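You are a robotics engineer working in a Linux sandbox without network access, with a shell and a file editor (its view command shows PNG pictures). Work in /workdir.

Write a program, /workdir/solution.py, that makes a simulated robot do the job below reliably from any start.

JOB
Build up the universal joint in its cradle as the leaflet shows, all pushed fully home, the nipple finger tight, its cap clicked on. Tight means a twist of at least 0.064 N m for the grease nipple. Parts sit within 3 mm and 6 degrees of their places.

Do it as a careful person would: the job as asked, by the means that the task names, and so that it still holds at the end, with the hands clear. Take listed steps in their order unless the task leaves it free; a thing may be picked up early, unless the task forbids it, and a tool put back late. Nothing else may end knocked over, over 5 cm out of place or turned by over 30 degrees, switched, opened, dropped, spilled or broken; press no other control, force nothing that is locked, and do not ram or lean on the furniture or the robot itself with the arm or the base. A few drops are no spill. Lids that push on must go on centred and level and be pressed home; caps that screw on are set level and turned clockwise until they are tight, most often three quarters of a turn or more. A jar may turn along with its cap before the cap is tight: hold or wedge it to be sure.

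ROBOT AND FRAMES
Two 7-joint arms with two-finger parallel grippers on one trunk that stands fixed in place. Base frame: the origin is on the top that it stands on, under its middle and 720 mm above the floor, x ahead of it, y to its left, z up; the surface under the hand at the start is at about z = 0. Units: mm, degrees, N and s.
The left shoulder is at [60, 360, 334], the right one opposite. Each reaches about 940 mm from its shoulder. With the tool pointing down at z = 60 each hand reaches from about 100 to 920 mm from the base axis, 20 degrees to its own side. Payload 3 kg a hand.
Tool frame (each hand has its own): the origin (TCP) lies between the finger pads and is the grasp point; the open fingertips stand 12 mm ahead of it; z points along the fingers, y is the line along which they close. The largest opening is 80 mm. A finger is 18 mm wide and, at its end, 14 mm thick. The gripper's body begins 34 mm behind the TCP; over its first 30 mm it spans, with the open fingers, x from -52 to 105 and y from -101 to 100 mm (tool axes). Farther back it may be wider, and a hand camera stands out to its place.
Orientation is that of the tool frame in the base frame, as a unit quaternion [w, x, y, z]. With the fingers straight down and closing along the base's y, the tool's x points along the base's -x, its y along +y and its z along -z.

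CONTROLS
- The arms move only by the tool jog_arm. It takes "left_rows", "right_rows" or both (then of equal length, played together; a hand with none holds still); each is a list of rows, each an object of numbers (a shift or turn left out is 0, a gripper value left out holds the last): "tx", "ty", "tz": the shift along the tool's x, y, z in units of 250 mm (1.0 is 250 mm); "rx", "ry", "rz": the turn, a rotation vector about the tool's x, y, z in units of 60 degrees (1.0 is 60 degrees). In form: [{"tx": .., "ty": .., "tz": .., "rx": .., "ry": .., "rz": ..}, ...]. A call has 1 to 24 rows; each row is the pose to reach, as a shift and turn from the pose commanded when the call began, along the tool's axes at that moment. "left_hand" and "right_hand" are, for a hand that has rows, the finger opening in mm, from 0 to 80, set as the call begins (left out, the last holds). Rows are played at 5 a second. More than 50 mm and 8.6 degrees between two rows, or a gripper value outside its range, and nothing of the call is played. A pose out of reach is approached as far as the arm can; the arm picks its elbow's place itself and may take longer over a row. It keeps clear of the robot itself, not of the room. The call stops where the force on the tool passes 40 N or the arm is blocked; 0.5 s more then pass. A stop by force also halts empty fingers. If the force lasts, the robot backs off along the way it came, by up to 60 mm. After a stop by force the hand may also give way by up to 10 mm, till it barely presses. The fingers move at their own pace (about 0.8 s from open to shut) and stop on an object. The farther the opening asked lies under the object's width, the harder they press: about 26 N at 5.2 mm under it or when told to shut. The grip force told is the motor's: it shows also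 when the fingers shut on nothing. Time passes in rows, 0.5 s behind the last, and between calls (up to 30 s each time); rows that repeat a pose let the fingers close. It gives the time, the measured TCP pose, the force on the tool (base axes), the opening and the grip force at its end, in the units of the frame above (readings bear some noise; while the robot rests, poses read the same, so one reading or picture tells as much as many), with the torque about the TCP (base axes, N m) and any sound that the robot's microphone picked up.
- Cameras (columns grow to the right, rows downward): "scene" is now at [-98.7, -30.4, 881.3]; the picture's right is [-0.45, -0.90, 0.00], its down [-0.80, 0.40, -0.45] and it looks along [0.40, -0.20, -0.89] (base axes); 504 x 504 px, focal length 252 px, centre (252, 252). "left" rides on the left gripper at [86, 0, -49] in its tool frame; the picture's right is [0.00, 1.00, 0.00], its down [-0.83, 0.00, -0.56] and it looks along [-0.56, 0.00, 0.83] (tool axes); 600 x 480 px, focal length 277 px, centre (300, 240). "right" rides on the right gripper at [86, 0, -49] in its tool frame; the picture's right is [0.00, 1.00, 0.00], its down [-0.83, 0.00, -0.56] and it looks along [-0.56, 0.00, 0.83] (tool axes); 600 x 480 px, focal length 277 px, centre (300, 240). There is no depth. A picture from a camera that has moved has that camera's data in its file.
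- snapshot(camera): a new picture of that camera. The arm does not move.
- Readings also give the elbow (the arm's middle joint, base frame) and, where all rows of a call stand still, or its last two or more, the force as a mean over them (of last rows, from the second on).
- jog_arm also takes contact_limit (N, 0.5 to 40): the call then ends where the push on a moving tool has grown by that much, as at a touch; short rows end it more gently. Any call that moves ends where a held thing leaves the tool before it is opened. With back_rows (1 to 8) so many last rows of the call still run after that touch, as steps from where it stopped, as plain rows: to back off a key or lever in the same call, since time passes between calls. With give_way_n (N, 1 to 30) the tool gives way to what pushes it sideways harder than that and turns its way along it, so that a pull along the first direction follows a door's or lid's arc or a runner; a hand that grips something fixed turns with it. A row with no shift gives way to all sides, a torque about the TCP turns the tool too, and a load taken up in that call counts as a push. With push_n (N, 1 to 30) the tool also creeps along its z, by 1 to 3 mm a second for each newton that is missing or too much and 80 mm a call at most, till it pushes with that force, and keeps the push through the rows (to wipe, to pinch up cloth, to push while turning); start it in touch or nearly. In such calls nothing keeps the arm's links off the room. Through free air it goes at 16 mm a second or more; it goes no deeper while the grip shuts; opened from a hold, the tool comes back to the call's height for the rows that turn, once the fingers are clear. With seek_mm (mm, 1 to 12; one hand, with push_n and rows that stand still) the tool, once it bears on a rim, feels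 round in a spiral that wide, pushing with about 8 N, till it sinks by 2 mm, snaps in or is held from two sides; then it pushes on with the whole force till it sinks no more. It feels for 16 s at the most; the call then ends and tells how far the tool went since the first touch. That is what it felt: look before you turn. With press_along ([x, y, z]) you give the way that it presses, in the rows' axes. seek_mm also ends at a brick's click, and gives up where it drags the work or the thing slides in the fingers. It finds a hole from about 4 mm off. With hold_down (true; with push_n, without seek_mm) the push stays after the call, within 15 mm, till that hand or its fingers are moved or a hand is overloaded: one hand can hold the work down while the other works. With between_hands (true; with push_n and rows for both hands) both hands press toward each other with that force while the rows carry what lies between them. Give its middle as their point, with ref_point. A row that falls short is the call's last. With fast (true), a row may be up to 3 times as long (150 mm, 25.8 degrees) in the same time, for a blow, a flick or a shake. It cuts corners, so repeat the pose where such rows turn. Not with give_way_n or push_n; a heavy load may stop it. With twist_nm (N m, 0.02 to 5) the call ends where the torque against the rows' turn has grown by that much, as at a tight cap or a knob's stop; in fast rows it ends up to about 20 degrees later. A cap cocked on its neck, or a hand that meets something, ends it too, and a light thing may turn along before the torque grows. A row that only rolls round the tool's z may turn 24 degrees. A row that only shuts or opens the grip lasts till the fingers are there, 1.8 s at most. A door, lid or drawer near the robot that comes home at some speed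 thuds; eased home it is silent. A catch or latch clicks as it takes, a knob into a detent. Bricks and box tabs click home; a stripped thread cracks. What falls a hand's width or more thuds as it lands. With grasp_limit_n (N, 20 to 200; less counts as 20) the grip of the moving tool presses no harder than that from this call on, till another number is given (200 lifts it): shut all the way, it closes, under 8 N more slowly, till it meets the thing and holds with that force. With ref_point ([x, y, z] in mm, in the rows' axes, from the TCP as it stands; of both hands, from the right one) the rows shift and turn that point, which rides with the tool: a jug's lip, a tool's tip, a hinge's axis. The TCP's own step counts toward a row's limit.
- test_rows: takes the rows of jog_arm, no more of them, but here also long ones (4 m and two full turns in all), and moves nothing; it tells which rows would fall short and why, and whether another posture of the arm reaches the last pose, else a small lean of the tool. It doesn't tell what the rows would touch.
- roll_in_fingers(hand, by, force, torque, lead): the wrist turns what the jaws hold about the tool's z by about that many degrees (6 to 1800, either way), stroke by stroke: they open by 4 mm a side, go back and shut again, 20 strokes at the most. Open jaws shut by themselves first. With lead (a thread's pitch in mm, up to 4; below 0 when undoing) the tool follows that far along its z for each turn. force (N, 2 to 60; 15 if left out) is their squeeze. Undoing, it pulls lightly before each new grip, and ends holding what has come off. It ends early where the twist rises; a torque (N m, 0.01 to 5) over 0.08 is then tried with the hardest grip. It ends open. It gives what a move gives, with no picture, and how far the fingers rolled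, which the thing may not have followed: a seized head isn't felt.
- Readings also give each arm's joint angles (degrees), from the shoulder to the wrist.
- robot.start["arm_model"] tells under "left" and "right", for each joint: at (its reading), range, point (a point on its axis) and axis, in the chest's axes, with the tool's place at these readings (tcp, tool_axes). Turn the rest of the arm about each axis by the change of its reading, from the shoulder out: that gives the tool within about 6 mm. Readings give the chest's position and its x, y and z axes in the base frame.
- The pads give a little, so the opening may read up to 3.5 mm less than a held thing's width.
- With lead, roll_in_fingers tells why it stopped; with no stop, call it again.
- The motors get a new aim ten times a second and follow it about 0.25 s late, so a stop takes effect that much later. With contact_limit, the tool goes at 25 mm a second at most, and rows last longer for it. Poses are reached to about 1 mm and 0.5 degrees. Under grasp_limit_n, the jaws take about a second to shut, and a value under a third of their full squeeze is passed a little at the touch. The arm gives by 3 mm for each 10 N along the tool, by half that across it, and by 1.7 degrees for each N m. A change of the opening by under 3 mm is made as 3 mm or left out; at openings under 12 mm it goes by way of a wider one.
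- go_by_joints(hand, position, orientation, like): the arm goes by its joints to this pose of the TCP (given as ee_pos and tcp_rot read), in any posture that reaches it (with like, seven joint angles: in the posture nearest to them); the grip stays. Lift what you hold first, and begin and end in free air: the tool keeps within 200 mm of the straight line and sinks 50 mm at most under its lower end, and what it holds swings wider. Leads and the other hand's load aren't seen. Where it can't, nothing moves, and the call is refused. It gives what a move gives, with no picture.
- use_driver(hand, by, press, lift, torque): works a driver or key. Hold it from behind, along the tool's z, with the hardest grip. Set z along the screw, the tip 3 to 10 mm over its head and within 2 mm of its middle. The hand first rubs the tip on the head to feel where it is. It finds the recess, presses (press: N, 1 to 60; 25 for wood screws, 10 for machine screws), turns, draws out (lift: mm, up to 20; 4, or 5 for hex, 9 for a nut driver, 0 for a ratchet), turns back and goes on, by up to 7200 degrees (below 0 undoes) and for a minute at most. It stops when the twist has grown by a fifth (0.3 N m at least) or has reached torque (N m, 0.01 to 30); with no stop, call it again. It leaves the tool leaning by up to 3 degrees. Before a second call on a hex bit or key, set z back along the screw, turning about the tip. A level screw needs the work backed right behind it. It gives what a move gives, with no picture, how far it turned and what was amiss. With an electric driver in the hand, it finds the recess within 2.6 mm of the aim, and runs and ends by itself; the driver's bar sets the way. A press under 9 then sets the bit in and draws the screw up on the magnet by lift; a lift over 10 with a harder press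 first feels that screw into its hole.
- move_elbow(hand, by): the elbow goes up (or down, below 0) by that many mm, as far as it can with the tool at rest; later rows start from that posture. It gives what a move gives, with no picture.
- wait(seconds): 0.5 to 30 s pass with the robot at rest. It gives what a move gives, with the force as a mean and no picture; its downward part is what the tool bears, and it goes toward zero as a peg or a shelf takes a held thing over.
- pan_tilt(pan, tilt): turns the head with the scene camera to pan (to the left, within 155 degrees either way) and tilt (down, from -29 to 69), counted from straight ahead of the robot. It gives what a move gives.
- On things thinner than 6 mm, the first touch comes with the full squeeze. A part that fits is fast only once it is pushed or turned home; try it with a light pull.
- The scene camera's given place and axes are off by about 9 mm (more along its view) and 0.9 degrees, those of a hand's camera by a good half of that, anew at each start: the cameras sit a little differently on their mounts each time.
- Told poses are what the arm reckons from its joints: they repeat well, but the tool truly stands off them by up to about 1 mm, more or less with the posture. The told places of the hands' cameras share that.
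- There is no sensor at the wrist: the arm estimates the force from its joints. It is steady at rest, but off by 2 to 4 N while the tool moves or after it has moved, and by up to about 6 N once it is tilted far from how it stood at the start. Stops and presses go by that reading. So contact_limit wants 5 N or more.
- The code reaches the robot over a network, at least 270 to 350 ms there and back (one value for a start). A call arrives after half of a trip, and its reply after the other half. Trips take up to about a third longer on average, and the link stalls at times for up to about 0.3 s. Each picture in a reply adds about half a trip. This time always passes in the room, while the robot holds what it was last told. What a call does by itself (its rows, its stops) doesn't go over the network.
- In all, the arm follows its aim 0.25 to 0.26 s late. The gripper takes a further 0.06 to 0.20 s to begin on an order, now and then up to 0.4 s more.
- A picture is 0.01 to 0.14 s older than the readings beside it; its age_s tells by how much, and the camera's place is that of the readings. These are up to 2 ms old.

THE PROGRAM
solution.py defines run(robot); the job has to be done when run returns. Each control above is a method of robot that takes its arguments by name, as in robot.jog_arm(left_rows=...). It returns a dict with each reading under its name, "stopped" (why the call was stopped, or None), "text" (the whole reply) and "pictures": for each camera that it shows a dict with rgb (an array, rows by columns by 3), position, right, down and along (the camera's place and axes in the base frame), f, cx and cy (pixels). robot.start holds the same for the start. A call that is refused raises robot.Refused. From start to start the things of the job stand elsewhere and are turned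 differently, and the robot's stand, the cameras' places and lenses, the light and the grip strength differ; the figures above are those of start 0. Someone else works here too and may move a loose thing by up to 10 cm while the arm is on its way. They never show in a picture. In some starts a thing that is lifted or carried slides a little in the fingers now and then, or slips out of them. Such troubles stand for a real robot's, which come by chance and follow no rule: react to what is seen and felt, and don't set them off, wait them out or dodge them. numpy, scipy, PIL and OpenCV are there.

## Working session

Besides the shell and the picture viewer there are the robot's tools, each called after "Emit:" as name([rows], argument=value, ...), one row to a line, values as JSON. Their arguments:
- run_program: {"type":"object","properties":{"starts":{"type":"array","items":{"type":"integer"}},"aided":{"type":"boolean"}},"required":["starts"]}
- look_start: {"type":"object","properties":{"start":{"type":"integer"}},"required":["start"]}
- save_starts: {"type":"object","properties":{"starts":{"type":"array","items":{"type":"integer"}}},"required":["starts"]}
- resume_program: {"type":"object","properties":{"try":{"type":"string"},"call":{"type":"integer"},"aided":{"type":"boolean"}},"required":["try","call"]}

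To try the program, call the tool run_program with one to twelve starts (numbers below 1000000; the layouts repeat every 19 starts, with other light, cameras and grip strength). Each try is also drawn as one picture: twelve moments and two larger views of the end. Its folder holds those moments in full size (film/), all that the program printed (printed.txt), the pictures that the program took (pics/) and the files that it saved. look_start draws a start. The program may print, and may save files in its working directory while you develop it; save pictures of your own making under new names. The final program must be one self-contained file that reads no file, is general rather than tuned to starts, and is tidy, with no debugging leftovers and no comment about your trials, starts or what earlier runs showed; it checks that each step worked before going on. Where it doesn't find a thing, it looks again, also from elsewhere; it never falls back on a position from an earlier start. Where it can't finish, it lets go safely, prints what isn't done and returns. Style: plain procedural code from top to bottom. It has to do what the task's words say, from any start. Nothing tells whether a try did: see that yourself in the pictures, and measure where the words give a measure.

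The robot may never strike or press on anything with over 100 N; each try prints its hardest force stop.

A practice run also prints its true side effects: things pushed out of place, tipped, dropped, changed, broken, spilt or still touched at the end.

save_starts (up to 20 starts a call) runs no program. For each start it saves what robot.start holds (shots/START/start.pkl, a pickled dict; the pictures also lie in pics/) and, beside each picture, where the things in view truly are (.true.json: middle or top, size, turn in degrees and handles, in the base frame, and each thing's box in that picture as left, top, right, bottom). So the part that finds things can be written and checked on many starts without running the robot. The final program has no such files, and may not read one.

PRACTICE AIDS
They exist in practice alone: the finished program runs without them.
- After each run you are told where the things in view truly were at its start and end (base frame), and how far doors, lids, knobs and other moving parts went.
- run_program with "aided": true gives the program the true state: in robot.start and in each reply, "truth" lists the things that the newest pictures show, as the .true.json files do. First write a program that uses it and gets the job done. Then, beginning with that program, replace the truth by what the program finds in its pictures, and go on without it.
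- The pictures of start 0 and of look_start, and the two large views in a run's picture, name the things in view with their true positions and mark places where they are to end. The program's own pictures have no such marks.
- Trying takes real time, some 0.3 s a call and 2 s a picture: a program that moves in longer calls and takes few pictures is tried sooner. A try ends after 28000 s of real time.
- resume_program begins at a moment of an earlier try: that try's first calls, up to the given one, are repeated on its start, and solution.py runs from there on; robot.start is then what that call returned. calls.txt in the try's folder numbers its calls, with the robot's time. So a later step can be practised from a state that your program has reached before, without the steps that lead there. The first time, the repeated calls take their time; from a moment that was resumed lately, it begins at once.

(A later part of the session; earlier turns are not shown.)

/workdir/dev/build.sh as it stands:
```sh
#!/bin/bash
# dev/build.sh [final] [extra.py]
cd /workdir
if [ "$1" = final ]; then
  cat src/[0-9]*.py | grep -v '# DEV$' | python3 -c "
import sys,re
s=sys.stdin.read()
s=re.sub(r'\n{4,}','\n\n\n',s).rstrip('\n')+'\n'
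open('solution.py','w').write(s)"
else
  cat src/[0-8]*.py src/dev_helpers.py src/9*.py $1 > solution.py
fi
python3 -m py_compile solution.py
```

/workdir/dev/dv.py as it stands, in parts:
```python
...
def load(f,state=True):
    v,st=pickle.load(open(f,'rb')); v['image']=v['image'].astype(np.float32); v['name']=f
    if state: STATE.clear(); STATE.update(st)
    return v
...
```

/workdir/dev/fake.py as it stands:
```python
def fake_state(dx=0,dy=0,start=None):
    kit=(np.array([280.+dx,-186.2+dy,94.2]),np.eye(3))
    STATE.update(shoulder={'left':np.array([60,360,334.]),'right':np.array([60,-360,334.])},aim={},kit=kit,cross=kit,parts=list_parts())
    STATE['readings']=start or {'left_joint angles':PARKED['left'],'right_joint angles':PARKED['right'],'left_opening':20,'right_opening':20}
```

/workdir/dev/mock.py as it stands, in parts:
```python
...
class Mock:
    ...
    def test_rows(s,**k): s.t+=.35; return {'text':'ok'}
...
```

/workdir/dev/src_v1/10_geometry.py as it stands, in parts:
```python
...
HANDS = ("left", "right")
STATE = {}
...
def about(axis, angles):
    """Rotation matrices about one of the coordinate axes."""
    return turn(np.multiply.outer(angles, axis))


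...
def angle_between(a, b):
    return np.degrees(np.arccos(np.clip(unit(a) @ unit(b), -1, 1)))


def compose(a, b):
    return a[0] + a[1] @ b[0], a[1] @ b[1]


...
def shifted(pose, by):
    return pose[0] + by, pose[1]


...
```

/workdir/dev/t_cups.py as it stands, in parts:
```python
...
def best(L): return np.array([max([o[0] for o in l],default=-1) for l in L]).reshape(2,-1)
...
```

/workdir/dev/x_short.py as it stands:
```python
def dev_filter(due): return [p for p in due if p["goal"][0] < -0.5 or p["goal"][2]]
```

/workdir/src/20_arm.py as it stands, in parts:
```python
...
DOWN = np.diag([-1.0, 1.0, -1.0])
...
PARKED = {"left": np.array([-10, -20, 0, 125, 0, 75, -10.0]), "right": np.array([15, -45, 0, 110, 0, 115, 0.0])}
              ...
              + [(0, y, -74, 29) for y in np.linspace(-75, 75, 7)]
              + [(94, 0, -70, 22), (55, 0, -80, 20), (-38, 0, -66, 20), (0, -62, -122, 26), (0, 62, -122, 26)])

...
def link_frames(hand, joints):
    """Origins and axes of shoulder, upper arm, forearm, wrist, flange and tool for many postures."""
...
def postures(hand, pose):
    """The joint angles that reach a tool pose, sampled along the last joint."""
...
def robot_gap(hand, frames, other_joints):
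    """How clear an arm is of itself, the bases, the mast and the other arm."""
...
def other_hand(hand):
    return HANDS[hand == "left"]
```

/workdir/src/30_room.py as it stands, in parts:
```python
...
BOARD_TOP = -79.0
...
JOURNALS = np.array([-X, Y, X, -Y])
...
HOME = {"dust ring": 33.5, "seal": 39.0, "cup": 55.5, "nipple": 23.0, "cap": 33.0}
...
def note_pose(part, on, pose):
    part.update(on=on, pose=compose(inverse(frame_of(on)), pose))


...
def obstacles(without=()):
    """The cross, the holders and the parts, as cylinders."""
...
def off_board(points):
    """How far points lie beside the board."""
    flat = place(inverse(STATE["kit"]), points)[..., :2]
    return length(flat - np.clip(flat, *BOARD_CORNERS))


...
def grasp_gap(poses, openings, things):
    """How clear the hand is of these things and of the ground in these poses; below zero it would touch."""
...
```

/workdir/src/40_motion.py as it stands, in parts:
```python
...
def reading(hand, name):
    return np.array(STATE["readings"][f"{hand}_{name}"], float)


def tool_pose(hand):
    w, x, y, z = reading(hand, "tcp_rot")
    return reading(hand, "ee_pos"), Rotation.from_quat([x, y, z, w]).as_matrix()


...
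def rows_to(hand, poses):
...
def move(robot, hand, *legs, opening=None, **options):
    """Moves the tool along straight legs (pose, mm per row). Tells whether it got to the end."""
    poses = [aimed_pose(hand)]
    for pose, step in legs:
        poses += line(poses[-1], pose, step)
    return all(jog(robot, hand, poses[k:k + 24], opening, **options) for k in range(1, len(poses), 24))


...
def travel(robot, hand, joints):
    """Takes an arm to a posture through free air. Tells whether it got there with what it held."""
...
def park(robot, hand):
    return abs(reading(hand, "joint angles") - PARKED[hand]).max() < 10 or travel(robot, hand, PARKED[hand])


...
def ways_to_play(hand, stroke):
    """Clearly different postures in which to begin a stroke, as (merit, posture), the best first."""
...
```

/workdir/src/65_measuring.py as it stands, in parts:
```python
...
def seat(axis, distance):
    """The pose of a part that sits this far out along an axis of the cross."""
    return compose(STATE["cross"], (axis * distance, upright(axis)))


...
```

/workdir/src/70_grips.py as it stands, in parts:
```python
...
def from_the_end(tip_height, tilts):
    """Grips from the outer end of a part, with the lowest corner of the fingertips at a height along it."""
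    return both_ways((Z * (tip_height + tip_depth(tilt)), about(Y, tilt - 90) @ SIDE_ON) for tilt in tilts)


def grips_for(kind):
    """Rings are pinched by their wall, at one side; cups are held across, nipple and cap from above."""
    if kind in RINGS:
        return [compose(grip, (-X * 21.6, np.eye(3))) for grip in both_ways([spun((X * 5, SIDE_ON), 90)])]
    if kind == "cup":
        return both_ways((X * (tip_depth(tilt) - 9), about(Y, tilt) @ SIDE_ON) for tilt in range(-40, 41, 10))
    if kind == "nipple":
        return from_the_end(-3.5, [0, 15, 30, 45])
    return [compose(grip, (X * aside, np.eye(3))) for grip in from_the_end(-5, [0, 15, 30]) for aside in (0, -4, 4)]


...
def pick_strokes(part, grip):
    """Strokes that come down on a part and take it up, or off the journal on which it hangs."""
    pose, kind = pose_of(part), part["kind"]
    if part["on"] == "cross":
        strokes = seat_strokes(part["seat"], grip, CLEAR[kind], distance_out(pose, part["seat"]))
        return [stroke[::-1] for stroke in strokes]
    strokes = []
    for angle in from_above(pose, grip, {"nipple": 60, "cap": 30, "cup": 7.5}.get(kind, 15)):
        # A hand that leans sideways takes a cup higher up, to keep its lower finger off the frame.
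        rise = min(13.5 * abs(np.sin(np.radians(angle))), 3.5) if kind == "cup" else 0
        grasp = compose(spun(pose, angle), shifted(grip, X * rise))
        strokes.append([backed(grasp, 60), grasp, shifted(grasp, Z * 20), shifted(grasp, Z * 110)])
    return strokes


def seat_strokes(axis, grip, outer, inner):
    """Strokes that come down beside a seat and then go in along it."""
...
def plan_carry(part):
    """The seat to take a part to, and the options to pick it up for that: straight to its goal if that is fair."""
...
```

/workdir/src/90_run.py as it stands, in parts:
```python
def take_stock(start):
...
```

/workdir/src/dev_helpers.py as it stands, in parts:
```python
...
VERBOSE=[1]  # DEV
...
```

```bash
cd /workdir; cat > dev/t_cap.py <<'EOF'
exec(open('/workdir/dev/dv.py').read())
exec(open('/workdir/dev/fake.py').read())
fake_state(0,-100)
cap=STATE['parts'][-1]; nip=STATE['parts'][-2]
note_pose(nip,'cross',seat(Z,23)); nip['seat']=Z
note_pose(cap,'kit',(STATE['kit'][0]+[60,26,BOARD_TOP+7],np.eye(3))); cap['goal']=Z
for n,g in enumerate(grips_for('cap')):
    S=pick_strokes(cap,g)
    gaps=[grasp_gap(s,[26,14],obstacles([cap])) for s in S]
    P=seat_strokes(Z,g,47,33)
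    print(n,g[0].round(1),g[1][:,2].round(2),np.round(gaps,0),np.round([grasp_gap(s,[24,14],obstacles([cap,nip])) for s in P]))
EOF
python3 dev/t_cap.py; cat dev/dv.py
```

```text
0 [0. 0. 7.] [-0.  0. -1.] [ -1.  -1. -32.  -1.  -1.  -1.  -1.  -1. -32.  -1.  -1.  -1.] [54. 54. 54. 54. 54. 54. 54. 54. 54. 54. 54. 54.]
1 [4. 0. 7.] [-0.  0. -1.] [ -1.  -1. -29.  -1.  -1.  -1.  -1.  -1.  -1.  -1.  -1.  -1.] [54. 54. 54. 54. 54. 54. 54. 54. 54. 54. 54. 54.]
2 [-4.  0.  7.] [-0.  0. -1.] [ -1.  -1.  -1.  -1.  -1.  -1.  -1.  -1. -30.  -1.  -1.  -1.] [54. 54. 54. 54. 54. 54. 54. 54. 54. 54. 54. 54.]
3 [0. 0. 7.] [-0.  0. -1.] [ -1.  -1. -32.  -1.  -1.  -1.  -1.  -1. -32.  -1.  -1.  -1.] [54. 54. 54. 54. 54. 54. 54. 54. 54. 54. 54. 54.]
4 [-4. -0.  7.] [-0.  0. -1.] [ -1.  -1.  -1.  -1.  -1.  -1.  -1.  -1. -29.  -1.  -1.  -1.] [54. 54. 54. 54. 54. 54. 54. 54. 54. 54. 54. 54.]
5 [4. 0. 7.] [-0.  0. -1.] [ -1.  -1. -30.  -1.  -1.  -1.  -1.  -1.  -1.  -1.  -1.  -1.] [54. 54. 54. 54. 54. 54. 54. 54. 54. 54. 54. 54.]
6 [0.  0.  8.8] [-0.26  0.   -0.97] [ -1. -23. -18.  -1.  -1.  -1.  -1.  -1.  -1.  -1.  -1.  -1.] [51. 51. 51. 51. 51. 51. 51. 51. 51. 51. 51. 51.]
7 [3.9 0.  7.8] [-0.26  0.   -0.97] [ -1. -25. -15.  -1.  -1.  -1.  -1.  -1.  -1.  -1.  -1.  -1.] [50. 50. 50. 50. 50. 50. 50. 50. 50. 50. 50. 50.]
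8 [-3.9  0.   9.9] [-0.26  0.   -0.97] [ -1. -20. -20.  -1.  -1.  -1.  -1.  -1.  -1.  -1.  -1.  -1.] [52. 52. 52. 52. 52. 52. 52. 52. 52. 52. 52. 52.]
9 [0.  0.  8.8] [-0.26  0.   -0.97] [ -1. -15. -20.  -1.  -1.  -1.  -1.  -1.  -1.  -1.  -1.  -1.] [51. 51. 51. 51. 51. 51. 51. 51. 51. 51. 51. 51.]
10 [-3.9 -0.   9.9] [-0.26  0.   -0.97] [ -1. -16. -21.  -1.  -1.  -1.  -1.  -1.  -1.  -1.  -1.  -1.] [52. 52. 52. 52. 52. 52. 52. 52. 52. 52. 52. 52.]
11 [3.9 0.  7.8] [-0.26  0.   -0.97] [ -1. -14. -18.  -1.  -1.  -1.  -1.  -1.  -1.  -1.  -1.  -1.] [50. 50. 50. 50. 50. 50. 50. 50. 50. 50. 50. 50.]
12 [0.  0.  9.7] [-0.5   0.   -0.87] [ -6. -10. -10.  -1.  -1.  -1.  -1.  -1.  -1.  -1.  -1.  -1.] [46. 46. 46. 46. 46. 46. 46. 46. 46. 46. 46. 46.]
13 [3.5 0.  7.7] [-0.5   0.   -0.87] [-3. -9. -7. -1. -1. -1. -1. -1. -1. -1. -1. -1.] [44. 44. 44. 44. 44. 44. 44. 44. 44. 44. 44. 44.]
14 [-3.5  0.  11.7] [-0.5   0.   -0.87] [ -1. -11. -12.  -1.  -1.  -1.  -1.  -1.  -1.  -1.  -1.  -1.] [47. 47. 47. 47. 47. 47. 47. 47. 47. 47. 47. 47.]
15 [0.  0.  9.7] [-0.5   0.   -0.87] [ -6.  -5. -10.  -1.  -1.  -1.  -1.  -1.  -1.  -1.  -1.  -1.] [44. 46. 46. 44. 46. 46. 44. 46. 46. 44. 46. 46.]
16 [-3.5 -0.  11.7] [-0.5   0.   -0.87] [ -1.  -5. -12.  -1.  -1.  -1.  -1.  -1.  -1.  -1.  -1.  -1.] [43. 47. 47. 43. 47. 47. 43. 47. 47. 43. 47. 47.]
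17 [3.5 0.  7.7] [-0.5   0.   -0.87] [-5. -4. -7. -1. -1. -1. -1. -1. -1. -1. -1. -1.] [44. 44. 44. 44. 44. 44. 44. 44. 44. 44. 44. 44.]
import sys,pickle,glob,time,os
for f in sorted(glob.glob('/workdir/src/[0-8]*.py'))+['/workdir/src/dev_helpers.py','/workdir/dev/fake.py']: exec(compile(open(f).read(),f,'exec'))
np.set_printoptions(precision=2,suppress=True,linewidth=200)
def old_view(f,h):
    p,r,t=pickle.load(open(f,'rb')); STATE['readings']=r; v=view_of(h,p); v['name']=f; return v
def start_offsets(s):
    st=pickle.load(open(f'/workdir/shots/{s}/start.pkl','rb')); STATE['readings']=st
    STATE['told offset']={h:compose(told_camera(st['pictures'][h]),inverse(NOMINAL_MOUNT))[0]-reading(h,'ee_pos') for h in HANDS}
    STATE['mount']={h:NOMINAL_MOUNT for h in HANDS};STATE['mount']['scene']=(np.zeros(3),np.eye(3)); return st
def load(f,state=True):
    v,st=pickle.load(open(f,'rb')); v['image']=v['image'].astype(np.float32); v['name']=f
    if state: STATE.clear(); STATE.update(st)
    return v
def draw(v,*sets,sc=3,box=None,size=None,gam=.7,text=None):
    im=(255*(np.clip(v['image'],0,255)[:,:,::-1]/255.)**gam).astype(np.uint8)
    U=[project(v,P) for P in sets if len(P)]
    if box is None and size and U:
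        c=(U[0].min(0)+U[0].max(0))/2; r=max((U[0].max(0)-U[0].min(0)).max()/2*1.25,25); box=[c[0]-r,c[1]-r,c[0]+r,c[1]+r]
    if box is None: box=[0,0,600,480]
    if size: sc=size/(box[2]-box[0])
    M=np.array([[sc,0,-box[0]*sc],[0,sc,-box[1]*sc]]); im=cv2.warpAffine(im,M,(round((box[2]-box[0])*sc),round((box[3]-box[1])*sc)),flags=cv2.INTER_CUBIC)
    for u,c in zip(U,((0,255,0),(255,0,255),(255,255,0))):
        for x,y in (u-box[:2])*sc: cv2.circle(im,(int(x*8),int(y*8)),7,c,-1,cv2.LINE_AA,3)
    cv2.putText(im,text or os.path.basename(v.get('name',''))[:-4],(3,12),0,.45,(0,255,255),1)
    return im
def sheet(ims,cols,name='/workdir/m1.png'):
    H=max(i.shape[0] for i in ims);W=max(i.shape[1] for i in ims); M=np.zeros(((len(ims)+cols-1)//cols*H,cols*W,3),np.uint8)
    for k,i in enumerate(ims): M[k//cols*H:k//cols*H+i.shape[0],k%cols*W:k%cols*W+i.shape[1]]=i
    cv2.imwrite(name,M)
```

```bash
cd /workdir; python3 - <<'EOF'
import json,glob,numpy as np
for s in range(19):
    T={}
    for f in glob.glob(f'shots/{s}/pics/*.true.json'):
        d=json.load(open(f))
        for t in (d if isinstance(d,list) else d.get('things',d)):
            T[(t['name'],tuple(t['centre']))]=t
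    cross=[np.array(k[1]) for k in T if 'cross' in k[0] and 'board' not in k[0]]
    caps=[(k[0],np.array(k[1])) for k in T if 'cap' in k[0]]
    print(s,cross,[(n,(c-cross[0]).round(0).tolist()) for n,c in caps] if cross else caps)
EOF
```

```text
0 [] [('dust cap', array([ 422., -434.,   22.]))]
1 [] []
2 [array([ 280., -286.,   94.])] [('dust cap', [60.0, 26.0, -72.0])]
3 [] []
4 [array([ 280., -336.,   94.])] []
5 [] []
6 [] []
7 [array([ 330., -186.,   94.])] [('dust cap', [99.0, -118.0, -72.0])]
8 [] []
9 [array([ 330., -236.,   94.])] [('dust cap', [75.0, -114.0, -72.0])]
10 [array([ 330., -236.,   94.])] [('dust cap', [169.0, -222.0, -87.0])]
11 [] []
12 [] []
13 [] []
14 [] []
15 [] [('dust cap', array([ 397., -324.,   22.]))]
16 [] []
17 [] []
18 [] []
```

```bash
cd /workdir; python3 - <<'EOF'
import re
s=open('src/70_grips.py').read()
s=s.replace("from_the_end(-5, [0, 15, 30]) for aside in (0, -4, 4)]","from_the_end(-5, [0, 20, 40, 52]) for aside in (0, -4, 4)]")
open('src/70_grips.py','w').write(s)
EOF
cat > dev/t_cap.py <<'EOF'
exec(open('/workdir/dev/dv.py').read())
fake_state(0,-100)
cap=STATE['parts'][-1]; nip=STATE['parts'][-2]
for k,p in enumerate(STATE['parts'][:-1]):
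    ax=Z if p is nip else JOURNALS[k%4]
    note_pose(p,'cross',seat(ax,HOME[p['kind']])); p['seat']=ax
G=grips_for('cap')
for y in range(0,121,13):
    row=''
    for x in range(0,121,12):
        note_pose(cap,'kit',(STATE['kit'][0]+[x,y,BOARD_TOP+7],np.eye(3))); cap['goal']=Z
        if np.hypot(x,y)<50: row+='     .  '; continue
        things=obstacles([cap]); best=(-99,0)
        for n,g in enumerate(G):
            for s in pick_strokes(cap,g):
                gp=grasp_gap(s[:2],[26,14],things)
                if gp>best[0] and best[0]<5: best=(gp,angle_between(g[1][:,2],-Z))
        row+=' %3d/%2d '%best
    print('%4d'%y,row)
EOF
python3 dev/t_cap.py
```

```text
   0      .       .       .       .       .     0/51    7/51    5/39    7/39    6/19    5/19 
  13      .       .       .       .       .     4/51    7/51    7/39    9/39    5/19   12/19 
  26      .       .       .       .     3/51    7/51    6/39   11/39   13/39    7/19    5/ 0 
  39      .       .       .     3/51    5/39   11/39    8/39   17/39    5/19    8/19    5/ 0 
  52   -1/ 0    0/51    4/51    6/39    7/39   17/39    5/19    5/19    9/19    7/ 0   12/ 0 
  65    2/51    4/51    4/51   11/39   13/39    7/19   16/19    6/ 0    6/ 0    7/ 0   19/ 0 
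  78    4/51    7/51    7/39    9/39   13/39    8/19    6/ 0    9/ 0   17/ 0    7/ 0   19/ 0 
  91    9/39    7/39    5/39   10/39    8/19   11/19   11/ 0    9/ 0   21/ 0    7/ 0   19/ 0 
 104    7/39    7/39   13/39    6/19    6/ 0    7/ 0   11/ 0   12/ 0   29/ 0    6/ 0   10/ 0 
 117    5/19   10/19    7/19    6/19    7/ 0   16/ 0   12/ 0   20/ 0   16/ 0   14/ 0   23/ 0 
```

```bash
cd /workdir; cat > dev/t_cap2.py <<'EOF'
exec(open('/workdir/dev/dv.py').read())
for dx,dy,cx,cy in [(0,-100,60,26),(42,-77,60,26),(50,-100,67,-38),(42,-127,0,79),(50,0,-149,-131),(50,-50,169,-222),(0,0,142,-248),(50,0,99,-118),(50,-50,75,-114),(0,0,-70,0),(0,-50,-70,-60),(0,-50,-100,-90),(0,-50,-140,-60),(0,-50,-140,100)]:
    fake_state(dx,dy)
    cap=STATE['parts'][-1]; nip=STATE['parts'][-2]
    for k,p in enumerate(STATE['parts'][:-1]):
        ax=Z if p is nip else JOURNALS[k%4]
        note_pose(p,'cross',seat(ax,HOME[p['kind']])); p['seat']=ax
    p=STATE['kit'][0]+[cx,cy,BOARD_TOP+7]; p[2]-=15*(off_board(p)>0)
    note_pose(cap,'kit',(p,np.eye(3))); cap['goal']=Z
    t=time.time(); ax,opts=plan_carry(cap)
    if opts:
        o=max(opts,key=lambda o:o[0]); print(dx,dy,cx,cy,p.round(),len(opts),round(o[0],2),o[1],o[2][1][1][:,2].round(2),o[2][1][1][:,0].round(2),o[3].round(),round(time.time()-t,1))
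    else: print(dx,dy,cx,cy,p.round(),'NONE')
EOF
python3 dev/t_cap2.py
```

```text
0 -100 60 26 [ 340. -260.   22.] 27 0.75 right [-0.68 -0.39 -0.62] [-0.53 -0.31  0.79] [ 27.  26.  -4. 129.  -4.  77.  -4.] 1.0
42 -77 60 26 [ 382. -237.   22.] 27 0.76 right [-0.68 -0.39 -0.62] [-0.53 -0.31  0.79] [ 21.  31.   4. 119.  -6.  82.  -2.] 1.0
50 -100 67 -38 [ 397. -324.   22.] 42 0.94 right [-0.56  0.32 -0.77] [-0.66  0.38  0.64] [ -1.  19.  -3. 135.  19.  64.  11.] 0.9
42 -127 0 79 [ 322. -234.   22.] 78 0.43 right [-0.   -0.79 -0.62] [-0.   -0.62  0.79] [ 56.  18.  -7. 144. -32.  65. -14.] 1.9
50 0 -149 -131 [ 181. -317.    7.] 3 -0.4 left [-0.34  0.   -0.94] [ 0.94  0.   -0.34] [  70.   48.    5.   85.   19.   54. -119.] 2.2
50 -50 169 -222 [ 499. -458.    7.] 30 0.88 right [-0.34  0.   -0.94] [-0.94  0.    0.34] [-58.  34.  46. 126. -34.  56.  14.] 1.7
0 0 142 -248 [ 422. -434.   22.] 146 0.92 right [-0.32 -0.56 -0.77] [-0.38 -0.66  0.64] [ 17.  17. -11. 141. -36.  53. -24.] 3.9
50 0 99 -118 [ 429. -304.   22.] 214 1.28 left [ 0. -0. -1.] [ 0.5  -0.87  0.  ] [  61.   55.    0.   70.   -0.   55. -179.] 2.6
50 -50 75 -114 [ 405. -350.   22.] 197 0.98 left [ 0.17 -0.3  -0.94] [ 0.47 -0.81  0.34] [  68.   50.   -4.   86.    2.   24. -176.] 2.7
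0 0 -70 0 [ 210. -186.   22.] NONE
0 -50 -70 -60 [ 210. -296.   22.] NONE
0 -50 -100 -90 [ 180. -326.   22.] NONE
0 -50 -140 -60 [ 140. -296.    7.] NONE
0 -50 -140 100 [ 140. -136.    7.] 82 1.22 left [ 0. -0. -1.] [-0.87  0.5  -0.  ] [ 36.  28.  41. 135. -39.  29.  78.] 1.7
```

```bash
cd /workdir; cat > dev/t_cap3.py <<'EOF'
exec(open('/workdir/dev/dv.py').read())
def cell(s, hand, openings, without):
    g=grasp_gap(s,openings,obstacles(without))
    if g<=0: return '   x%3d  '%g
    w=ways_to_play(hand,s)
    if not w:
        gs=[robot_gap(hand,link_frames(hand,Q),PARKED[other_hand(hand)]).max() if len(Q) else -99 for Q in (postures(hand,p) for p in s)]
        return ' (%4d)  '%min(gs)
    return '%4.1f/%2d  '%(w[0][0],g)
dx,dy,cx,cy=map(float,sys.argv[1:5])
fake_state(dx,dy)
cap=STATE['parts'][-1]; nip=STATE['parts'][-2]
for k,p in enumerate(STATE['parts'][:-1]):
    ax=Z if p is nip else JOURNALS[k%4]
    note_pose(p,'cross',seat(ax,HOME[p['kind']])); p['seat']=ax
p=STATE['kit'][0]+[cx,cy,BOARD_TOP+7]; p[2]-=15*(off_board(p)>0)
note_pose(cap,'kit',(p,np.eye(3))); cap['goal']=Z
for hand in HANDS:
  for n,g in enumerate(grips_for('cap')):
    if n%3: continue
    print(hand[0],g[1][:,2].round(2),g[1][:,0].round(2),''.join(cell(s,hand,[26,14],[cap]) for s in pick_strokes(cap,g)))
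EOF
python3 dev/t_cap3.py 50 0 -149 -131; ls runs/018*/ | head -30
```

```text
l [-0.  0. -1.] [-1.  0.  0.]  ( -49)   ( -60)   ( -16)   ( -38)   ( -52)   ( -18)   (  -4)   (  -6)   (  -4)   ( -46)   ( -39)   ( -13)  
l [-0.  0. -1.] [ 1.  0. -0.]  (  -4)   (  -6)   (  -4)   ( -46)   ( -39)   ( -13)   ( -49)   ( -60)   ( -16)   ( -38)   ( -52)   ( -18)  
l [-0.34  0.   -0.94] [-0.94  0.    0.34]  ( -29)   ( -33)   ( -10)   ( -27)   ( -53)   ( -48)   ( -56)   ( -68)   ( -43)   ( -55)   ( -27)   (   0)  
l [-0.34  0.   -0.94] [ 0.94  0.   -0.34]  (  18)     x -7     x-11   ( -33)     x -5     x -5     x -5     x -5     x -5   ( -48)   ( -44)   (  -1)  
l [-0.64  0.   -0.77] [-0.77  0.    0.64]    x -3     x  0     x  0     x  0     x -1     x-10     x-10     x-10     x -1     x  0     x  0     x -3  
l [-0.64  0.   -0.77] [ 0.77  0.   -0.64]    x-30     x-30     x-30     x-35     x -1     x-45     x-45     x-45     x -1     x-35     x-30     x-30  
l [-0.79  0.   -0.62] [-0.62  0.    0.79]    x-18     x-13     x -1     x-23     x -1     x-26     x-26     x-26     x -1     x-16     x -1     x-19  
l [-0.79  0.   -0.62] [ 0.62  0.   -0.79]    x-54     x-54     x -1     x-60     x -1     x-69     x-69     x-69     x -1     x-60     x -1     x-54  
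r [-0.  0. -1.] [-1.  0.  0.]  ( -99)   ( -99)   ( -99)   ( -99)   ( -99)   ( -99)   ( -99)   ( -99)   ( -99)   ( -99)   ( -99)   ( -99)  
r [-0.  0. -1.] [ 1.  0. -0.]  ( -99)   ( -99)   ( -99)   ( -99)   ( -99)   ( -99)   ( -99)   ( -99)   ( -99)   ( -99)   ( -99)   ( -99)  
r [-0.34  0.   -0.94] [-0.94  0.    0.34]  ( -99)   ( -99)   ( -99)   ( -27)   ( -99)   ( -99)   ( -99)   ( -99)   ( -99)   ( -99)   ( -27)   ( -99)  
r [-0.34  0.   -0.94] [ 0.94  0.   -0.34]  ( -99)     x -7     x-11   ( -33)     x -5     x -5     x -5     x -5     x -5   ( -99)   ( -44)   ( -99)  
r [-0.64  0.   -0.77] [-0.77  0.    0.64]    x -3     x  0     x  0     x  0     x -1     x-10     x-10     x-10     x -1     x  0     x  0     x -3  
r [-0.64  0.   -0.77] [ 0.77  0.   -0.64]    x-30     x-30     x-30     x-35     x -1     x-45     x-45     x-45     x -1     x-35     x-30     x-30  
r [-0.79  0.   -0.62] [-0.62  0.    0.79]    x-18     x-13     x -1     x-23     x -1     x-26     x-26     x-26     x -1     x-16     x -1     x-19  
r [-0.79  0.   -0.62] [ 0.62  0.   -0.79]    x-54     x-54     x -1     x-60     x -1     x-69     x-69     x-69     x -1     x-60     x -1     x-54  
runs/018_start3/:
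calls.txt
film
film.png
marks.pkl
pics
printed.txt
solution.py
v001.pkl
v002.pkl
v003.pkl
v004.pkl
v005.pkl
v006.pkl
v007.pkl
v008.pkl
v009.pkl
v010.pkl
v011.pkl

runs/018_start4/:
calls.txt
film
film.png
marks.pkl
pics
printed.txt
solution.py
v001.pkl
v002.pkl
```

```bash
cd /workdir; cat dev/x_probe.py; cut -c1-220 runs/019*/printed.txt | head -70; grep -n spot_cap runs/018_start3/printed.txt | cut -c1-300
```

```text
import re
def run(robot):
    take_stock(robot.start); VERBOSE[0]=0
    STATE['kit']=STATE['cross']=(np.array([330,-186.2,94.2]),np.eye(3))
    out=[]
    for hand in HANDS:
        park(robot,other_hand(hand))
        for yaw in (0,90,180,270):
            R0=about(Z,yaw)@DOWN
            W=ways_to_play(hand,[(np.array([380,-300,260.]),R0),(np.array([380,-300,100.]),R0),(np.array([300,-300,100.]),R0)])
            if not W or not travel(robot,hand,W[0][1]): print('no',hand,yaw); continue
            q0=reading(hand,'joint angles')
            for lean,tilt in ((0,0),(30,0),(55,0),(0,30)):
                R=about(Y,tilt)@about(X,-lean)@R0
                for y,z in ((-360,100),(-320,100),(-280,100),(-240,100),(-320,20),(-450,40)):
                    if hand=='left' and y==-450: continue
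                    xs=np.r_[360,300-7*np.arange(23)]
                    text=robot.test_rows(**{hand+'_rows':rows_to(hand,[(np.array([x,y,z],float),R) for x in xs])})['text']
                    m=re.search(r'row (\d+): ([^;]*)',text)
                    out.append((hand,yaw,lean,tilt,y,z,xs[int(m[1])-1] if m else None,m[2] if m else '',q0,text))
                    print(out[-1][:8])
    pickle.dump(out,open('probe.pkl','wb'))
('left', 0, 0, 0, -360, 100, np.int64(251), 'the arm would meet the other arm')
('left', 0, 0, 0, -320, 100, np.int64(251), "the arm would meet the robot's body")
('left', 0, 0, 0, -280, 100, np.int64(230), "the arm would meet the robot's body")
('left', 0, 0, 0, -240, 100, np.int64(174), "the arm would meet the robot's body")
('left', 0, 0, 0, -320, 20, np.int64(265), "the arm would meet the robot's body")
('left', 0, 30, 0, -360, 100, np.int64(251), "the arm would meet the robot's body")
('left', 0, 30, 0, -320, 100, np.int64(237), "the arm would meet the robot's body")
('left', 0, 30, 0, -280, 100, np.int64(195), "the arm would meet the robot's body")
('left', 0, 30, 0, -240, 100, np.int64(146), "the arm would meet the robot's body")
('left', 0, 30, 0, -320, 20, np.int64(244), "the arm would meet the robot's body")
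('left', 0, 55, 0, -360, 100, np.int64(251), "the arm would meet the robot's body")
('left', 0, 55, 0, -320, 100, np.int64(223), "the arm would meet the robot's body")
('left', 0, 55, 0, -280, 100, np.int64(160), "the arm would meet the robot's body")
('left', 0, 55, 0, -240, 100, None, '')
('left', 0, 55, 0, -320, 20, np.int64(223), "the arm would meet the robot's body")
('left', 0, 0, 30, -360, 100, np.int64(360), 'the arm is stretched')
('left', 0, 0, 30, -320, 100, np.int64(174), 'the arm would meet the other arm')
('left', 0, 0, 30, -280, 100, np.int64(167), "the arm would meet the robot's body")
('left', 0, 0, 30, -240, 100, np.int64(146), "the arm would meet the robot's body")
('left', 0, 0, 30, -320, 20, np.int64(216), "the arm would meet the robot's body")
('left', 90, 0, 0, -360, 100, np.int64(258), "the arm would meet the robot's body")
('left', 90, 0, 0, -320, 100, np.int64(258), "the arm would meet the robot's body")
('left', 90, 0, 0, -280, 100, np.int64(237), "the arm would meet the robot's body")
('left', 90, 0, 0, -240, 100, np.int64(174), "the arm would meet the robot's body")
('left', 90, 0, 0, -320, 20, np.int64(258), "the arm would meet the robot's body")
('left', 90, 30, 0, -360, 100, np.int64(258), "the arm would meet the robot's body")
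('left', 90, 30, 0, -320, 100, np.int64(244), "the arm would meet the robot's body")
('left', 90, 30, 0, -280, 100, np.int64(209), "the arm would meet the robot's body")
('left', 90, 30, 0, -240, 100, None, '')
('left', 90, 30, 0, -320, 20, np.int64(244), "the arm would meet the robot's body")
('left', 90, 55, 0, -360, 100, np.int64(251), "the arm would meet the robot's body")
('left', 90, 55, 0, -320, 100, np.int64(237), "the arm would meet the robot's body")
('left', 90, 55, 0, -280, 100, np.int64(188), "the arm would meet the robot's body")
('left', 90, 55, 0, -240, 100, None, '')
('left', 90, 55, 0, -320, 20, np.int64(244), 'joint 6, 7 at its end (1 is at the shoulder)')
('left', 90, 0, 30, -360, 100, np.int64(360), 'the arm is stretched')
('left', 90, 0, 30, -320, 100, np.int64(209), "the arm would meet the robot's body")
('left', 90, 0, 30, -280, 100, np.int64(188), "the arm would meet the robot's body")
('left', 90, 0, 30, -240, 100, None, '')
('left', 90, 0, 30, -320, 20, np.int64(216), "the arm would meet the robot's body")
('left', 180, 0, 0, -360, 100, np.int64(209), "the arm would meet the robot's body")
('left', 180, 0, 0, -320, 100, np.int64(209), "the arm would meet the robot's body")
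('left', 180, 0, 0, -280, 100, np.int64(202), 'the arm would meet the other arm')
('left', 180, 0, 0, -240, 100, np.int64(174), "the arm would meet the robot's body")
('left', 180, 0, 0, -320, 20, np.int64(209), "the arm would meet the robot's body")
('left', 180, 30, 0, -360, 100, np.int64(209), "the arm would meet the robot's body")
('left', 180, 30, 0, -320, 100, np.int64(202), "the arm would meet the robot's body")
('left', 180, 30, 0, -280, 100, np.int64(160), "the arm would meet the robot's body")
('left', 180, 30, 0, -240, 100, np.int64(146), "the arm would meet the robot's body")
('left', 180, 30, 0, -320, 20, np.int64(202), "the arm would meet the robot's body")
('left', 180, 55, 0, -360, 100, np.int64(209), "the arm would meet the robot's body")
('left', 180, 55, 0, -320, 100, np.int64(188), "the arm would meet the robot's body")
('left', 180, 55, 0, -280, 100, np.int64(160), "the arm would meet the robot's body")
('left', 180, 55, 0, -240, 100, None, '')
('left', 180, 55, 0, -320, 20, np.int64(188), "the arm would meet the robot's body")
('left', 180, 0, 30, -360, 100, np.int64(360), 'the arm is stretched')
('left', 180, 0, 30, -320, 100, np.int64(167), "the arm would meet the robot's body")
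('left', 180, 0, 30, -280, 100, np.int64(167), "the arm would meet the robot's body")
('left', 180, 0, 30, -240, 100, np.int64(153), "the arm would meet the robot's body")
('left', 180, 0, 30, -320, 20, np.int64(174), "the arm would meet the robot's body")
('left', 270, 0, 0, -360, 100, np.int64(258), "the arm would meet the robot's body")
('left', 270, 0, 0, -320, 100, np.int64(251), "the arm would meet the robot's body")
('left', 270, 0, 0, -280, 100, np.int64(237), "the arm would meet the robot's body")
('left', 270, 0, 0, -240, 100, np.int64(167), "the arm would meet the robot's body")
('left', 270, 0, 0, -320, 20, np.int64(258), "the arm would meet the robot's body")
('left', 270, 30, 0, -360, 100, np.int64(258), "the arm would meet the robot's body")
('left', 270, 30, 0, -320, 100, np.int64(244), "the arm would meet the robot's body")
('left', 270, 30, 0, -280, 100, np.int64(209), "the arm would meet the robot's body")
('left', 270, 30, 0, -240, 100, None, '')
('left', 270, 30, 0, -320, 20, np.int64(244), "the arm would meet the robot's body")
26:   spot_cap [(0.201, [182.0, -318.0, 8.0], False), (0.111, [437.0, -341.0, 23.0], True), (0.074, [430.0, -43.0, 23.0], True), (0.066, [370.0, -41.0, 23.0], True), (0.062, [250.0, -43.0, 23.0], True), (0.052, [310.0, -36.0, 23.0], True)]
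27:   spot_cap [(0.205, [182.0, -316.0, 8.0], False), (0.108, [437.0, -343.0, 23.0], True), (0.085, [252.0, -46.0, 23.0], True), (0.082, [432.0, -46.0, 23.0], True), (0.08, [253.0, -26.0, 23.0], True), (0.071, [310.0, -23.0, 23.0], True)]
```

Emit:
look_start(start=3)

```text
t: 0.0
left_ee_pos: [482.9, 48.1, 417.8]
left_tcp_rot: [0.0, 0.0, 1.0, 0.0]
left_wrist_force: [0.0, 0.0, 0.0]
left_moment: [0.0, 0.0, 0.0]
left_opening: 80.0
left_grip_force: 0.1
left_joint angles: [32.1, -6.5, 4.1, 113.4, 0.5, 73.1, 36.1]
left_elbow: [96.0, 331.1, 657.0]
right_ee_pos: [488.5, -423.8, 400.6]
right_tcp_rot: [0.0, 0.001, 1.0, 0.0]
right_wrist_force: [0.0, 0.0, 0.0]
right_moment: [0.0, 0.0, 0.0]
right_opening: 80.0
right_grip_force: 0.0
right_joint angles: [-7.1, -22.4, -1.2, 131.8, -0.5, 70.6, -8.0]
right_elbow: [16.1, -356.1, 658.1]
chest position: [0.0, 0.2, 333.9]
chest axes: [[1.0, 0.0, 0.0], [0.0, 1.0, 0.0], [0.0, 0.0, 1.0]]
head pan, tilt: [-14.3, 58.3]
pictures: runs/020_start3/pics/000_scene.png, runs/020_start3/pics/000_right.png, runs/020_start3/pics/000_left.png
```

View /workdir/runs/020_start3/pics/000_scene.png

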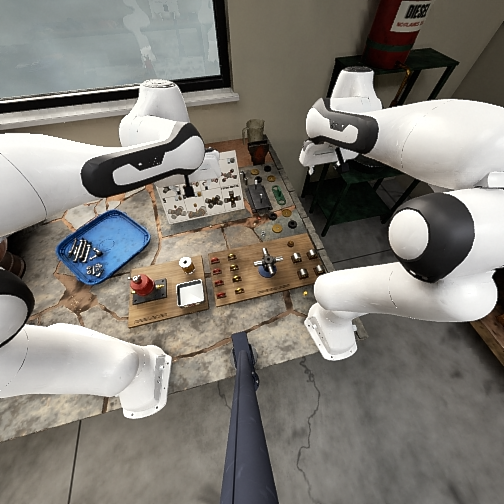

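```bash
cd /workdir; python3 dev/show.py 018 2 700 1 5 full bare; ls runs/018_start3/film | head -3
```

```text
00_0s.png
01_6s.png
02_20s.png
```

View /workdir/m1.png

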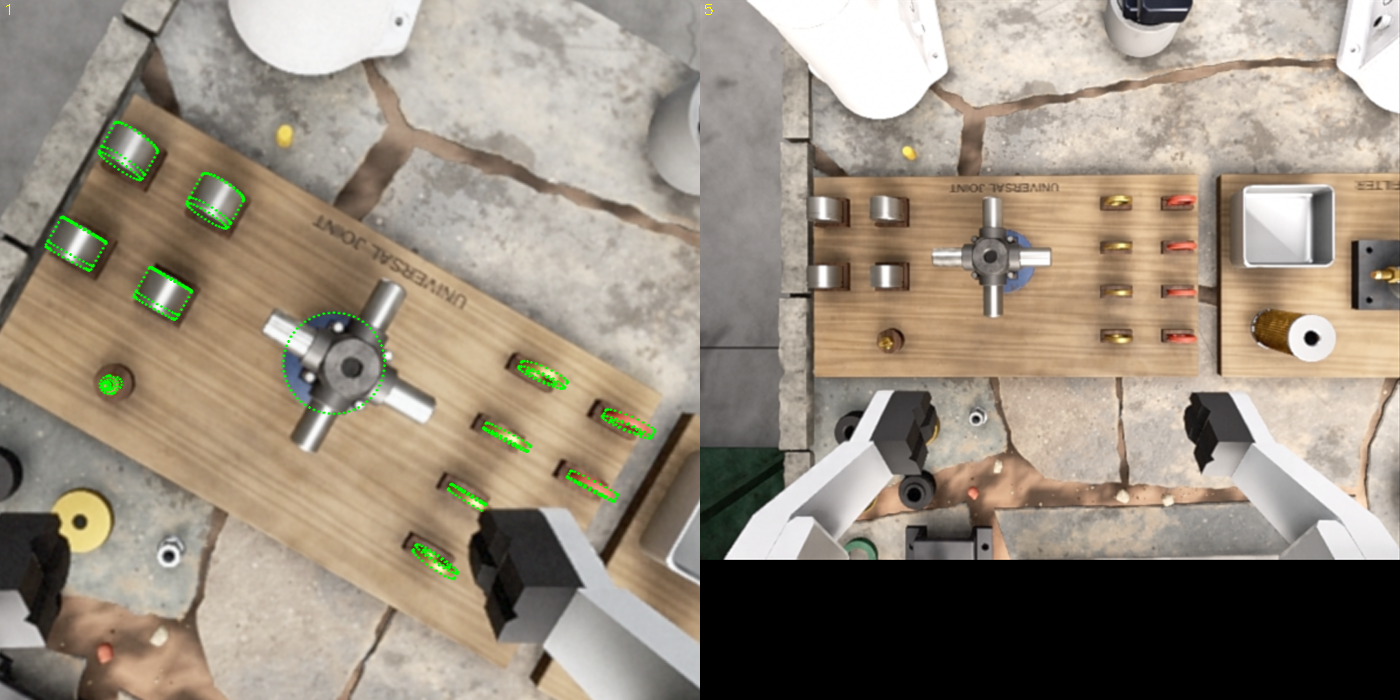

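```bash
cd /workdir; cat > dev/x_probe2.py <<'EOF'
import re
def run(robot):
    take_stock(robot.start); VERBOSE[0]=0
    STATE['kit']=STATE['cross']=(np.array([330,-186.2,94.2]),np.eye(3))
    hand='left'; park(robot,'right')
    for yaw,tilts in ((180,(18,21,24,27,30)),(0,(40,45,50,55))):
        R0=about(Y,tilts[1])@about(Z,yaw)@DOWN
        W=ways_to_play(hand,[(np.array([230,-300,160.]),R0),(np.array([230,-300,20.]),R0)])
        if not W: W=ways_to_play(hand,[(np.array([250,-280,180.]),R0)]*2)
        if not W or not travel(robot,hand,W[0][1]): print('no',hand,yaw); continue
        print(reading(hand,'joint angles'))
        for tilt in tilts:
            for az in (-15,0,15,30,45):
                R=about(Z,az)@about(Y,tilt)@about(Z,yaw)@DOWN
                d=about(Z,az)@X; c=np.array([181.5,-317,17.])
                ds=np.r_[50,26-1.5*np.arange(23)]
                text=robot.test_rows(**{hand+'_rows':rows_to(hand,[(c+d*k,R) for k in ds])})['text']
                m=re.search(r'row (\d+): ([^;]*)',text)
                k=ds[int(m[1])-1] if m else None
                g=None
                if m:
                    Q=postures(hand,(c+d*k,R))
                    if len(Q): g=robot_gap(hand,link_frames(hand,Q),PARKED['right']).max().round()
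                print(yaw,tilt,az,k,g,m[2] if m else '')
    # touch the table with the camera, and with the back of the hand
    for yaw,tilts in ((0,(0,40,48,55)),(180,(55,65,75))):
        for tilt in tilts:
            R=about(Z,90)@about(Y,-tilt)@about(Z,yaw)@DOWN
            top=(np.array([135,-20.,110]),R); low=(np.array([135,-20.,0]),R)
            best=None
            for h in HANDS:
                W=ways_to_play(h,[top,low])
                if W and (best is None or W[0][0]>best[0]): best=(W[0][0],h,W[0][1])
            if best is None: print('none',yaw,tilt); continue
            h=best[1]
            if not(park(robot,other_hand(h)) and travel(robot,h,best[2])): print('no travel'); continue
            move(robot,h,((np.array([135,-20.,70]),R),10),opening=20)
            move(robot,h,(low,3),contact_limit=6)
            r=robot.wait(seconds=0.5); STATE['readings']=r
            print('touch',h,'camera x-axis z',R[2,0].round(2),tilt,tool_pose(h)[0],reading(h,'wrist_force'),reading(h,'moment'))
            STATE['aim'][h]=None; move(robot,h,(top,15))
EOF
dev/build.sh dev/x_probe2.py
```

```text
(no output)
```

Emit:
run_program(starts=[3], aided=true)

```text
start 3: the program ran to its end; ended at 117 s after 95 calls; force stops 0; side effects: none; picture: runs/021_start3/film.png
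truly, at the start (base frame, mm): 
truly, at the end (base frame, mm): dust ring middle [255.0, -37.0, 33.0], turned -90.0 degrees; rubber seal middle [255.0, 43.0, 33.0], turned -90.0 degrees; needle cup middle [265.0, -335.0, 34.0], turned -90.0 degrees; dust ring middle [313.0, -37.0, 33.0], turned -90.0 degrees; rubber seal middle [313.0, 43.0, 33.0], turned -90.0 degrees; needle cup middle [265.0, -415.0, 34.0], turned -90.0 degrees; dust ring middle [371.0, -37.0, 33.0], turned -90.0 degrees; rubber seal middle [371.0, 43.0, 33.0], turned -90.0 degrees; needle cup middle [350.0, -335.0, 34.0], turned -90.0 degrees; dust ring middle [429.0, -37.0, 33.0], turned -90.0 degrees; rubber seal middle [429.0, 43.0, 33.0], turned -90.0 degrees; needle cup middle [350.0, -415.0, 34.0], turned -90.0 degrees; grease nipple middle [435.0, -336.0, 33.0], turned -90.0 degrees; dust cap middle [181.0, -317.0, 7.0], turned 173.0 degrees; scrap tin middle [290.0, 166.0, 33.0], turned -90.0 degrees; lorry joint cross middle [330.0, -186.0, 94.0], turned -90.0 degrees
he robot's body
[61.  47.2  5.7 76.5 36.5 80.4 51.6]
0 40 -15 17.0 21.0 the arm would meet the robot's body
0 40 0 15.5 18.0 the arm would meet the robot's body
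0 40 15 12.5 14.0 the arm would meet the robot's body
0 40 30 15.5 18.0 the arm would meet the robot's body
0 40 45 15.5 19.0 the arm would meet the robot's body
0 45 -15 50.0 None the arm is stretched
0 45 0 6.5 19.0 the arm would meet the robot's body
0 45 15 5.0 17.0 the arm would meet the robot's body
0 45 30 6.5 19.0 the arm would meet the robot's body
0 45 45 8.0 21.0 the arm would meet the robot's body
0 50 -15 50.0 None the arm is stretched
0 50 0 -2.5 20.0 the arm would meet the robot's body
0 50 15 -4.0 18.0 the arm would meet the robot's body
0 50 30 -2.5 20.0 the arm would meet the robot's body
0 50 45 -1.0 22.0 the arm would meet the robot's body
0 55 -15 50.0 None the arm is stretched
0 55 0 None None 
0 55 15 None None 
0 55 30 None None 
0 55 45 None None 
   jog r 50.9 [134.7, -19.9, 15.8] e [-0.3, 0.1, 15.8, 0.4] F [0.1, -0.6, 1.8] op 20.3 0.2 J [79, 19, -1, 162, 2, -1, -14]  {'right hand out of reach, approached as far as the arm can': "row 20 (row 20: the arm would meet the robot's body; short by 4.0 mm and 0.0 degrees)"} 
touch right camera x-axis z 0.0 0 [134.7 -19.9  15.9] [ 0.1 -0.7  1.9] [ 0.41 -0.04  0.03]
   jog l 75.8 [134.8, -20.2, 24.6] e [-0.2, -0.2, 24.6, 0.0] F [-0.2, 0.4, -0.6] op 19.8 0.0 J [54, 34, 26, 127, -22, 65, -172]   stopped in row 18 (left hand): the force on the tool changed by as muc
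touch left camera x-axis z -0.64 40 [134.8 -20.1  24.7] [-0.3  0.3 -0.7] [ 0.19 -0.16  0.21]
   jog l 86.8 [135.7, -20.1, 38.7] e [0.7, -0.1, 38.7, 0.4] F [-1.0, 0.1, -0.6] op 19.8 0.2 J [68, 34, 13, 122, -13, 74, -178]   stopped in row 13 (left hand): the force on the tool changed by as muc
touch left camera x-axis z -0.74 48 [135.7 -19.9  38.8] [-1.   0.1 -0.8] [ 0.26 -0.23  0.17]
   jog l 96.8 [134.9, -19.6, 50.6] e [-0.1, 0.4, 50.6, 0.2] F [-1.4, 0.3, 0.9] op 19.8 0.1 J [83, 36, -1, 117, -6, 82, -184]   stopped in row 9 (left hand): the force on the tool changed by as much
touch left camera x-axis z -0.82 55 [134.9 -19.7  50.7] [-1.3  0.   0.1] [ 0.29 -0.11  0.18]
   jog l 113.5 [135.4, -19.8, 17.1] e [0.4, 0.2, 17.1, 0.3] F [0.3, 0.0, 1.4] op 19.8 0.0 J [85, 40, -3, 115, -5, 79, -5]   stopped in row 20 (left hand): the force on the tool changed by as muc
touch left camera x-axis z 0.82 55 [135.4 -19.8  17.2] [ 0.3 -0.2  1.2] [ 0.08 -0.15  0.35]
none 180 65
none 180 75
```

```bash
cd /workdir; head -28 runs/021*/printed.txt | cut -c1-200
```

```text
[  73.7   38.4   -3.4   87.9   24.6   63.4 -122. ]
180 18 -15 12.5 28.0 the arm would meet the robot's body
180 18 0 11.0 26.0 the arm would meet the robot's body
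180 18 15 6.5 22.0 the arm would meet the robot's body
180 18 30 9.5 25.0 the arm would meet the robot's body
180 18 45 12.5 28.0 the arm would meet the robot's body
180 21 -15 9.5 29.0 the arm would meet the robot's body
180 21 0 8.0 27.0 the arm would meet the robot's body
180 21 15 5.0 24.0 the arm would meet the robot's body
180 21 30 6.5 26.0 the arm would meet the robot's body
180 21 45 9.5 29.0 the arm would meet the robot's body
180 24 -15 6.5 30.0 the arm would meet the robot's body
180 24 0 5.0 28.0 the arm would meet the robot's body
180 24 15 0.5 23.0 the arm would meet the robot's body
180 24 30 3.5 27.0 the arm would meet the robot's body
180 24 45 6.5 30.0 the arm would meet the robot's body
180 27 -15 3.5 30.0 the arm would meet the robot's body
180 27 0 0.5 28.0 the arm would meet the robot's body
180 27 15 -2.5 24.0 the arm would meet the robot's body
180 27 30 -1.0 26.0 the arm would meet the robot's body
180 27 45 2.0 29.0 the arm would meet the robot's body
180 30 -15 -1.0 29.0 the arm would meet the robot's body
180 30 0 -2.5 29.0 the arm would meet the robot's body
180 30 15 -5.5 25.0 the arm would meet the robot's body
180 30 30 -4.0 27.0 the arm would meet the robot's body
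180 30 45 -1.0 30.0 the arm would meet the robot's body
[61.  47.2  5.7 76.5 36.5 80.4 51.6]
0 40 -15 17.0 21.0 the arm would meet the robot's body
```

```bash
cd /workdir; python3 - <<'EOF'
s=open('src/70_grips.py').read()
s=s.replace("    return [compose(grip, (X * aside, np.eye(3))) for grip in from_the_end(-5, [0, 20, 40, 52]) for aside in (0, -4, 4)]",
"    return from_the_end(-5, [0, 15]) + [shifted(grip, X * 6) for grip in from_the_end(-5, [25, 40, 52])]")
s=s.replace('{"nipple": 60, "cap": 30, "cup": 7.5}','{"nipple": 60, "cup": 7.5}')
open('src/70_grips.py','w').write(s)
s=open('src/20_arm.py').read()
s=s.replace("(94, 0, -70, 22)","(92, 0, -72, 22)")
open('src/20_arm.py','w').write(s)
EOF
python3 dev/t_cap2.py
```

```text
0 -100 60 26 [ 340. -260.   22.] 40 0.87 left [-0.45 -0.45 -0.77] [-0.54 -0.54  0.64] [ 54.  41.   2. 101.  57.  47.  56.] 0.6
42 -77 60 26 [ 382. -237.   22.] 40 0.95 right [-0.45 -0.45 -0.77] [-0.54 -0.54  0.64] [ 39.  22. -10. 131.  -8.  66. -12.] 0.6
50 -100 67 -38 [ 397. -324.   22.] 23 0.94 right [-0.64  0.   -0.77] [-0.77  0.    0.64] [  8.  22.  -3. 130.   4.  68.   1.] 0.5
42 -127 0 79 [ 322. -234.   22.] 40 0.79 right [-0.17 -0.62 -0.77] [-0.2  -0.74  0.64] [ 33.  13.   8. 147. -27.  59. -12.] 0.6
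50 0 -149 -131 [ 181. -317.    7.] 3 -0.3 left [-0.42  0.   -0.91] [ 0.91  0.   -0.42] [  71.   50.    2.   82.   27.   59. -124.] 1.0
50 -50 169 -222 [ 499. -458.    7.] 9 1.02 right [-0.42  0.   -0.91] [-0.91  0.    0.42] [ -4.  27.  -6. 122.  -2.  56.  -9.] 0.6
0 0 142 -248 [ 422. -434.   22.] 80 0.92 right [-0.32 -0.56 -0.77] [-0.38 -0.66  0.64] [ 16.  17. -10. 141. -36.  54. -24.] 2.1
50 0 99 -118 [ 429. -304.   22.] 115 1.28 left [-0.  0. -1.] [ 0.5  -0.87 -0.  ] [  61.   56.    0.   68.   -0.   56. -179.] 1.3
50 -50 75 -114 [ 405. -350.   22.] 86 1.1 left [ 0.07 -0.25 -0.97] [ 0.25 -0.93  0.26] [  54.   52.   12.   81.  -11.   33. -186.] 1.4
0 0 -70 0 [ 210. -186.   22.] NONE
0 -50 -70 -60 [ 210. -296.   22.] NONE
0 -50 -100 -90 [ 180. -326.   22.] NONE
0 -50 -140 -60 [ 140. -296.    7.] NONE
0 -50 -140 100 [ 140. -136.    7.] 45 1.22 left [ 0.  0. -1.] [0.97 0.26 0.  ] [ 35.  28.  42. 134. -39.  30. -56.] 0.8
```

```bash
cd /workdir; dev/build.sh dev/x_short.py
```

```text
(no output)
```

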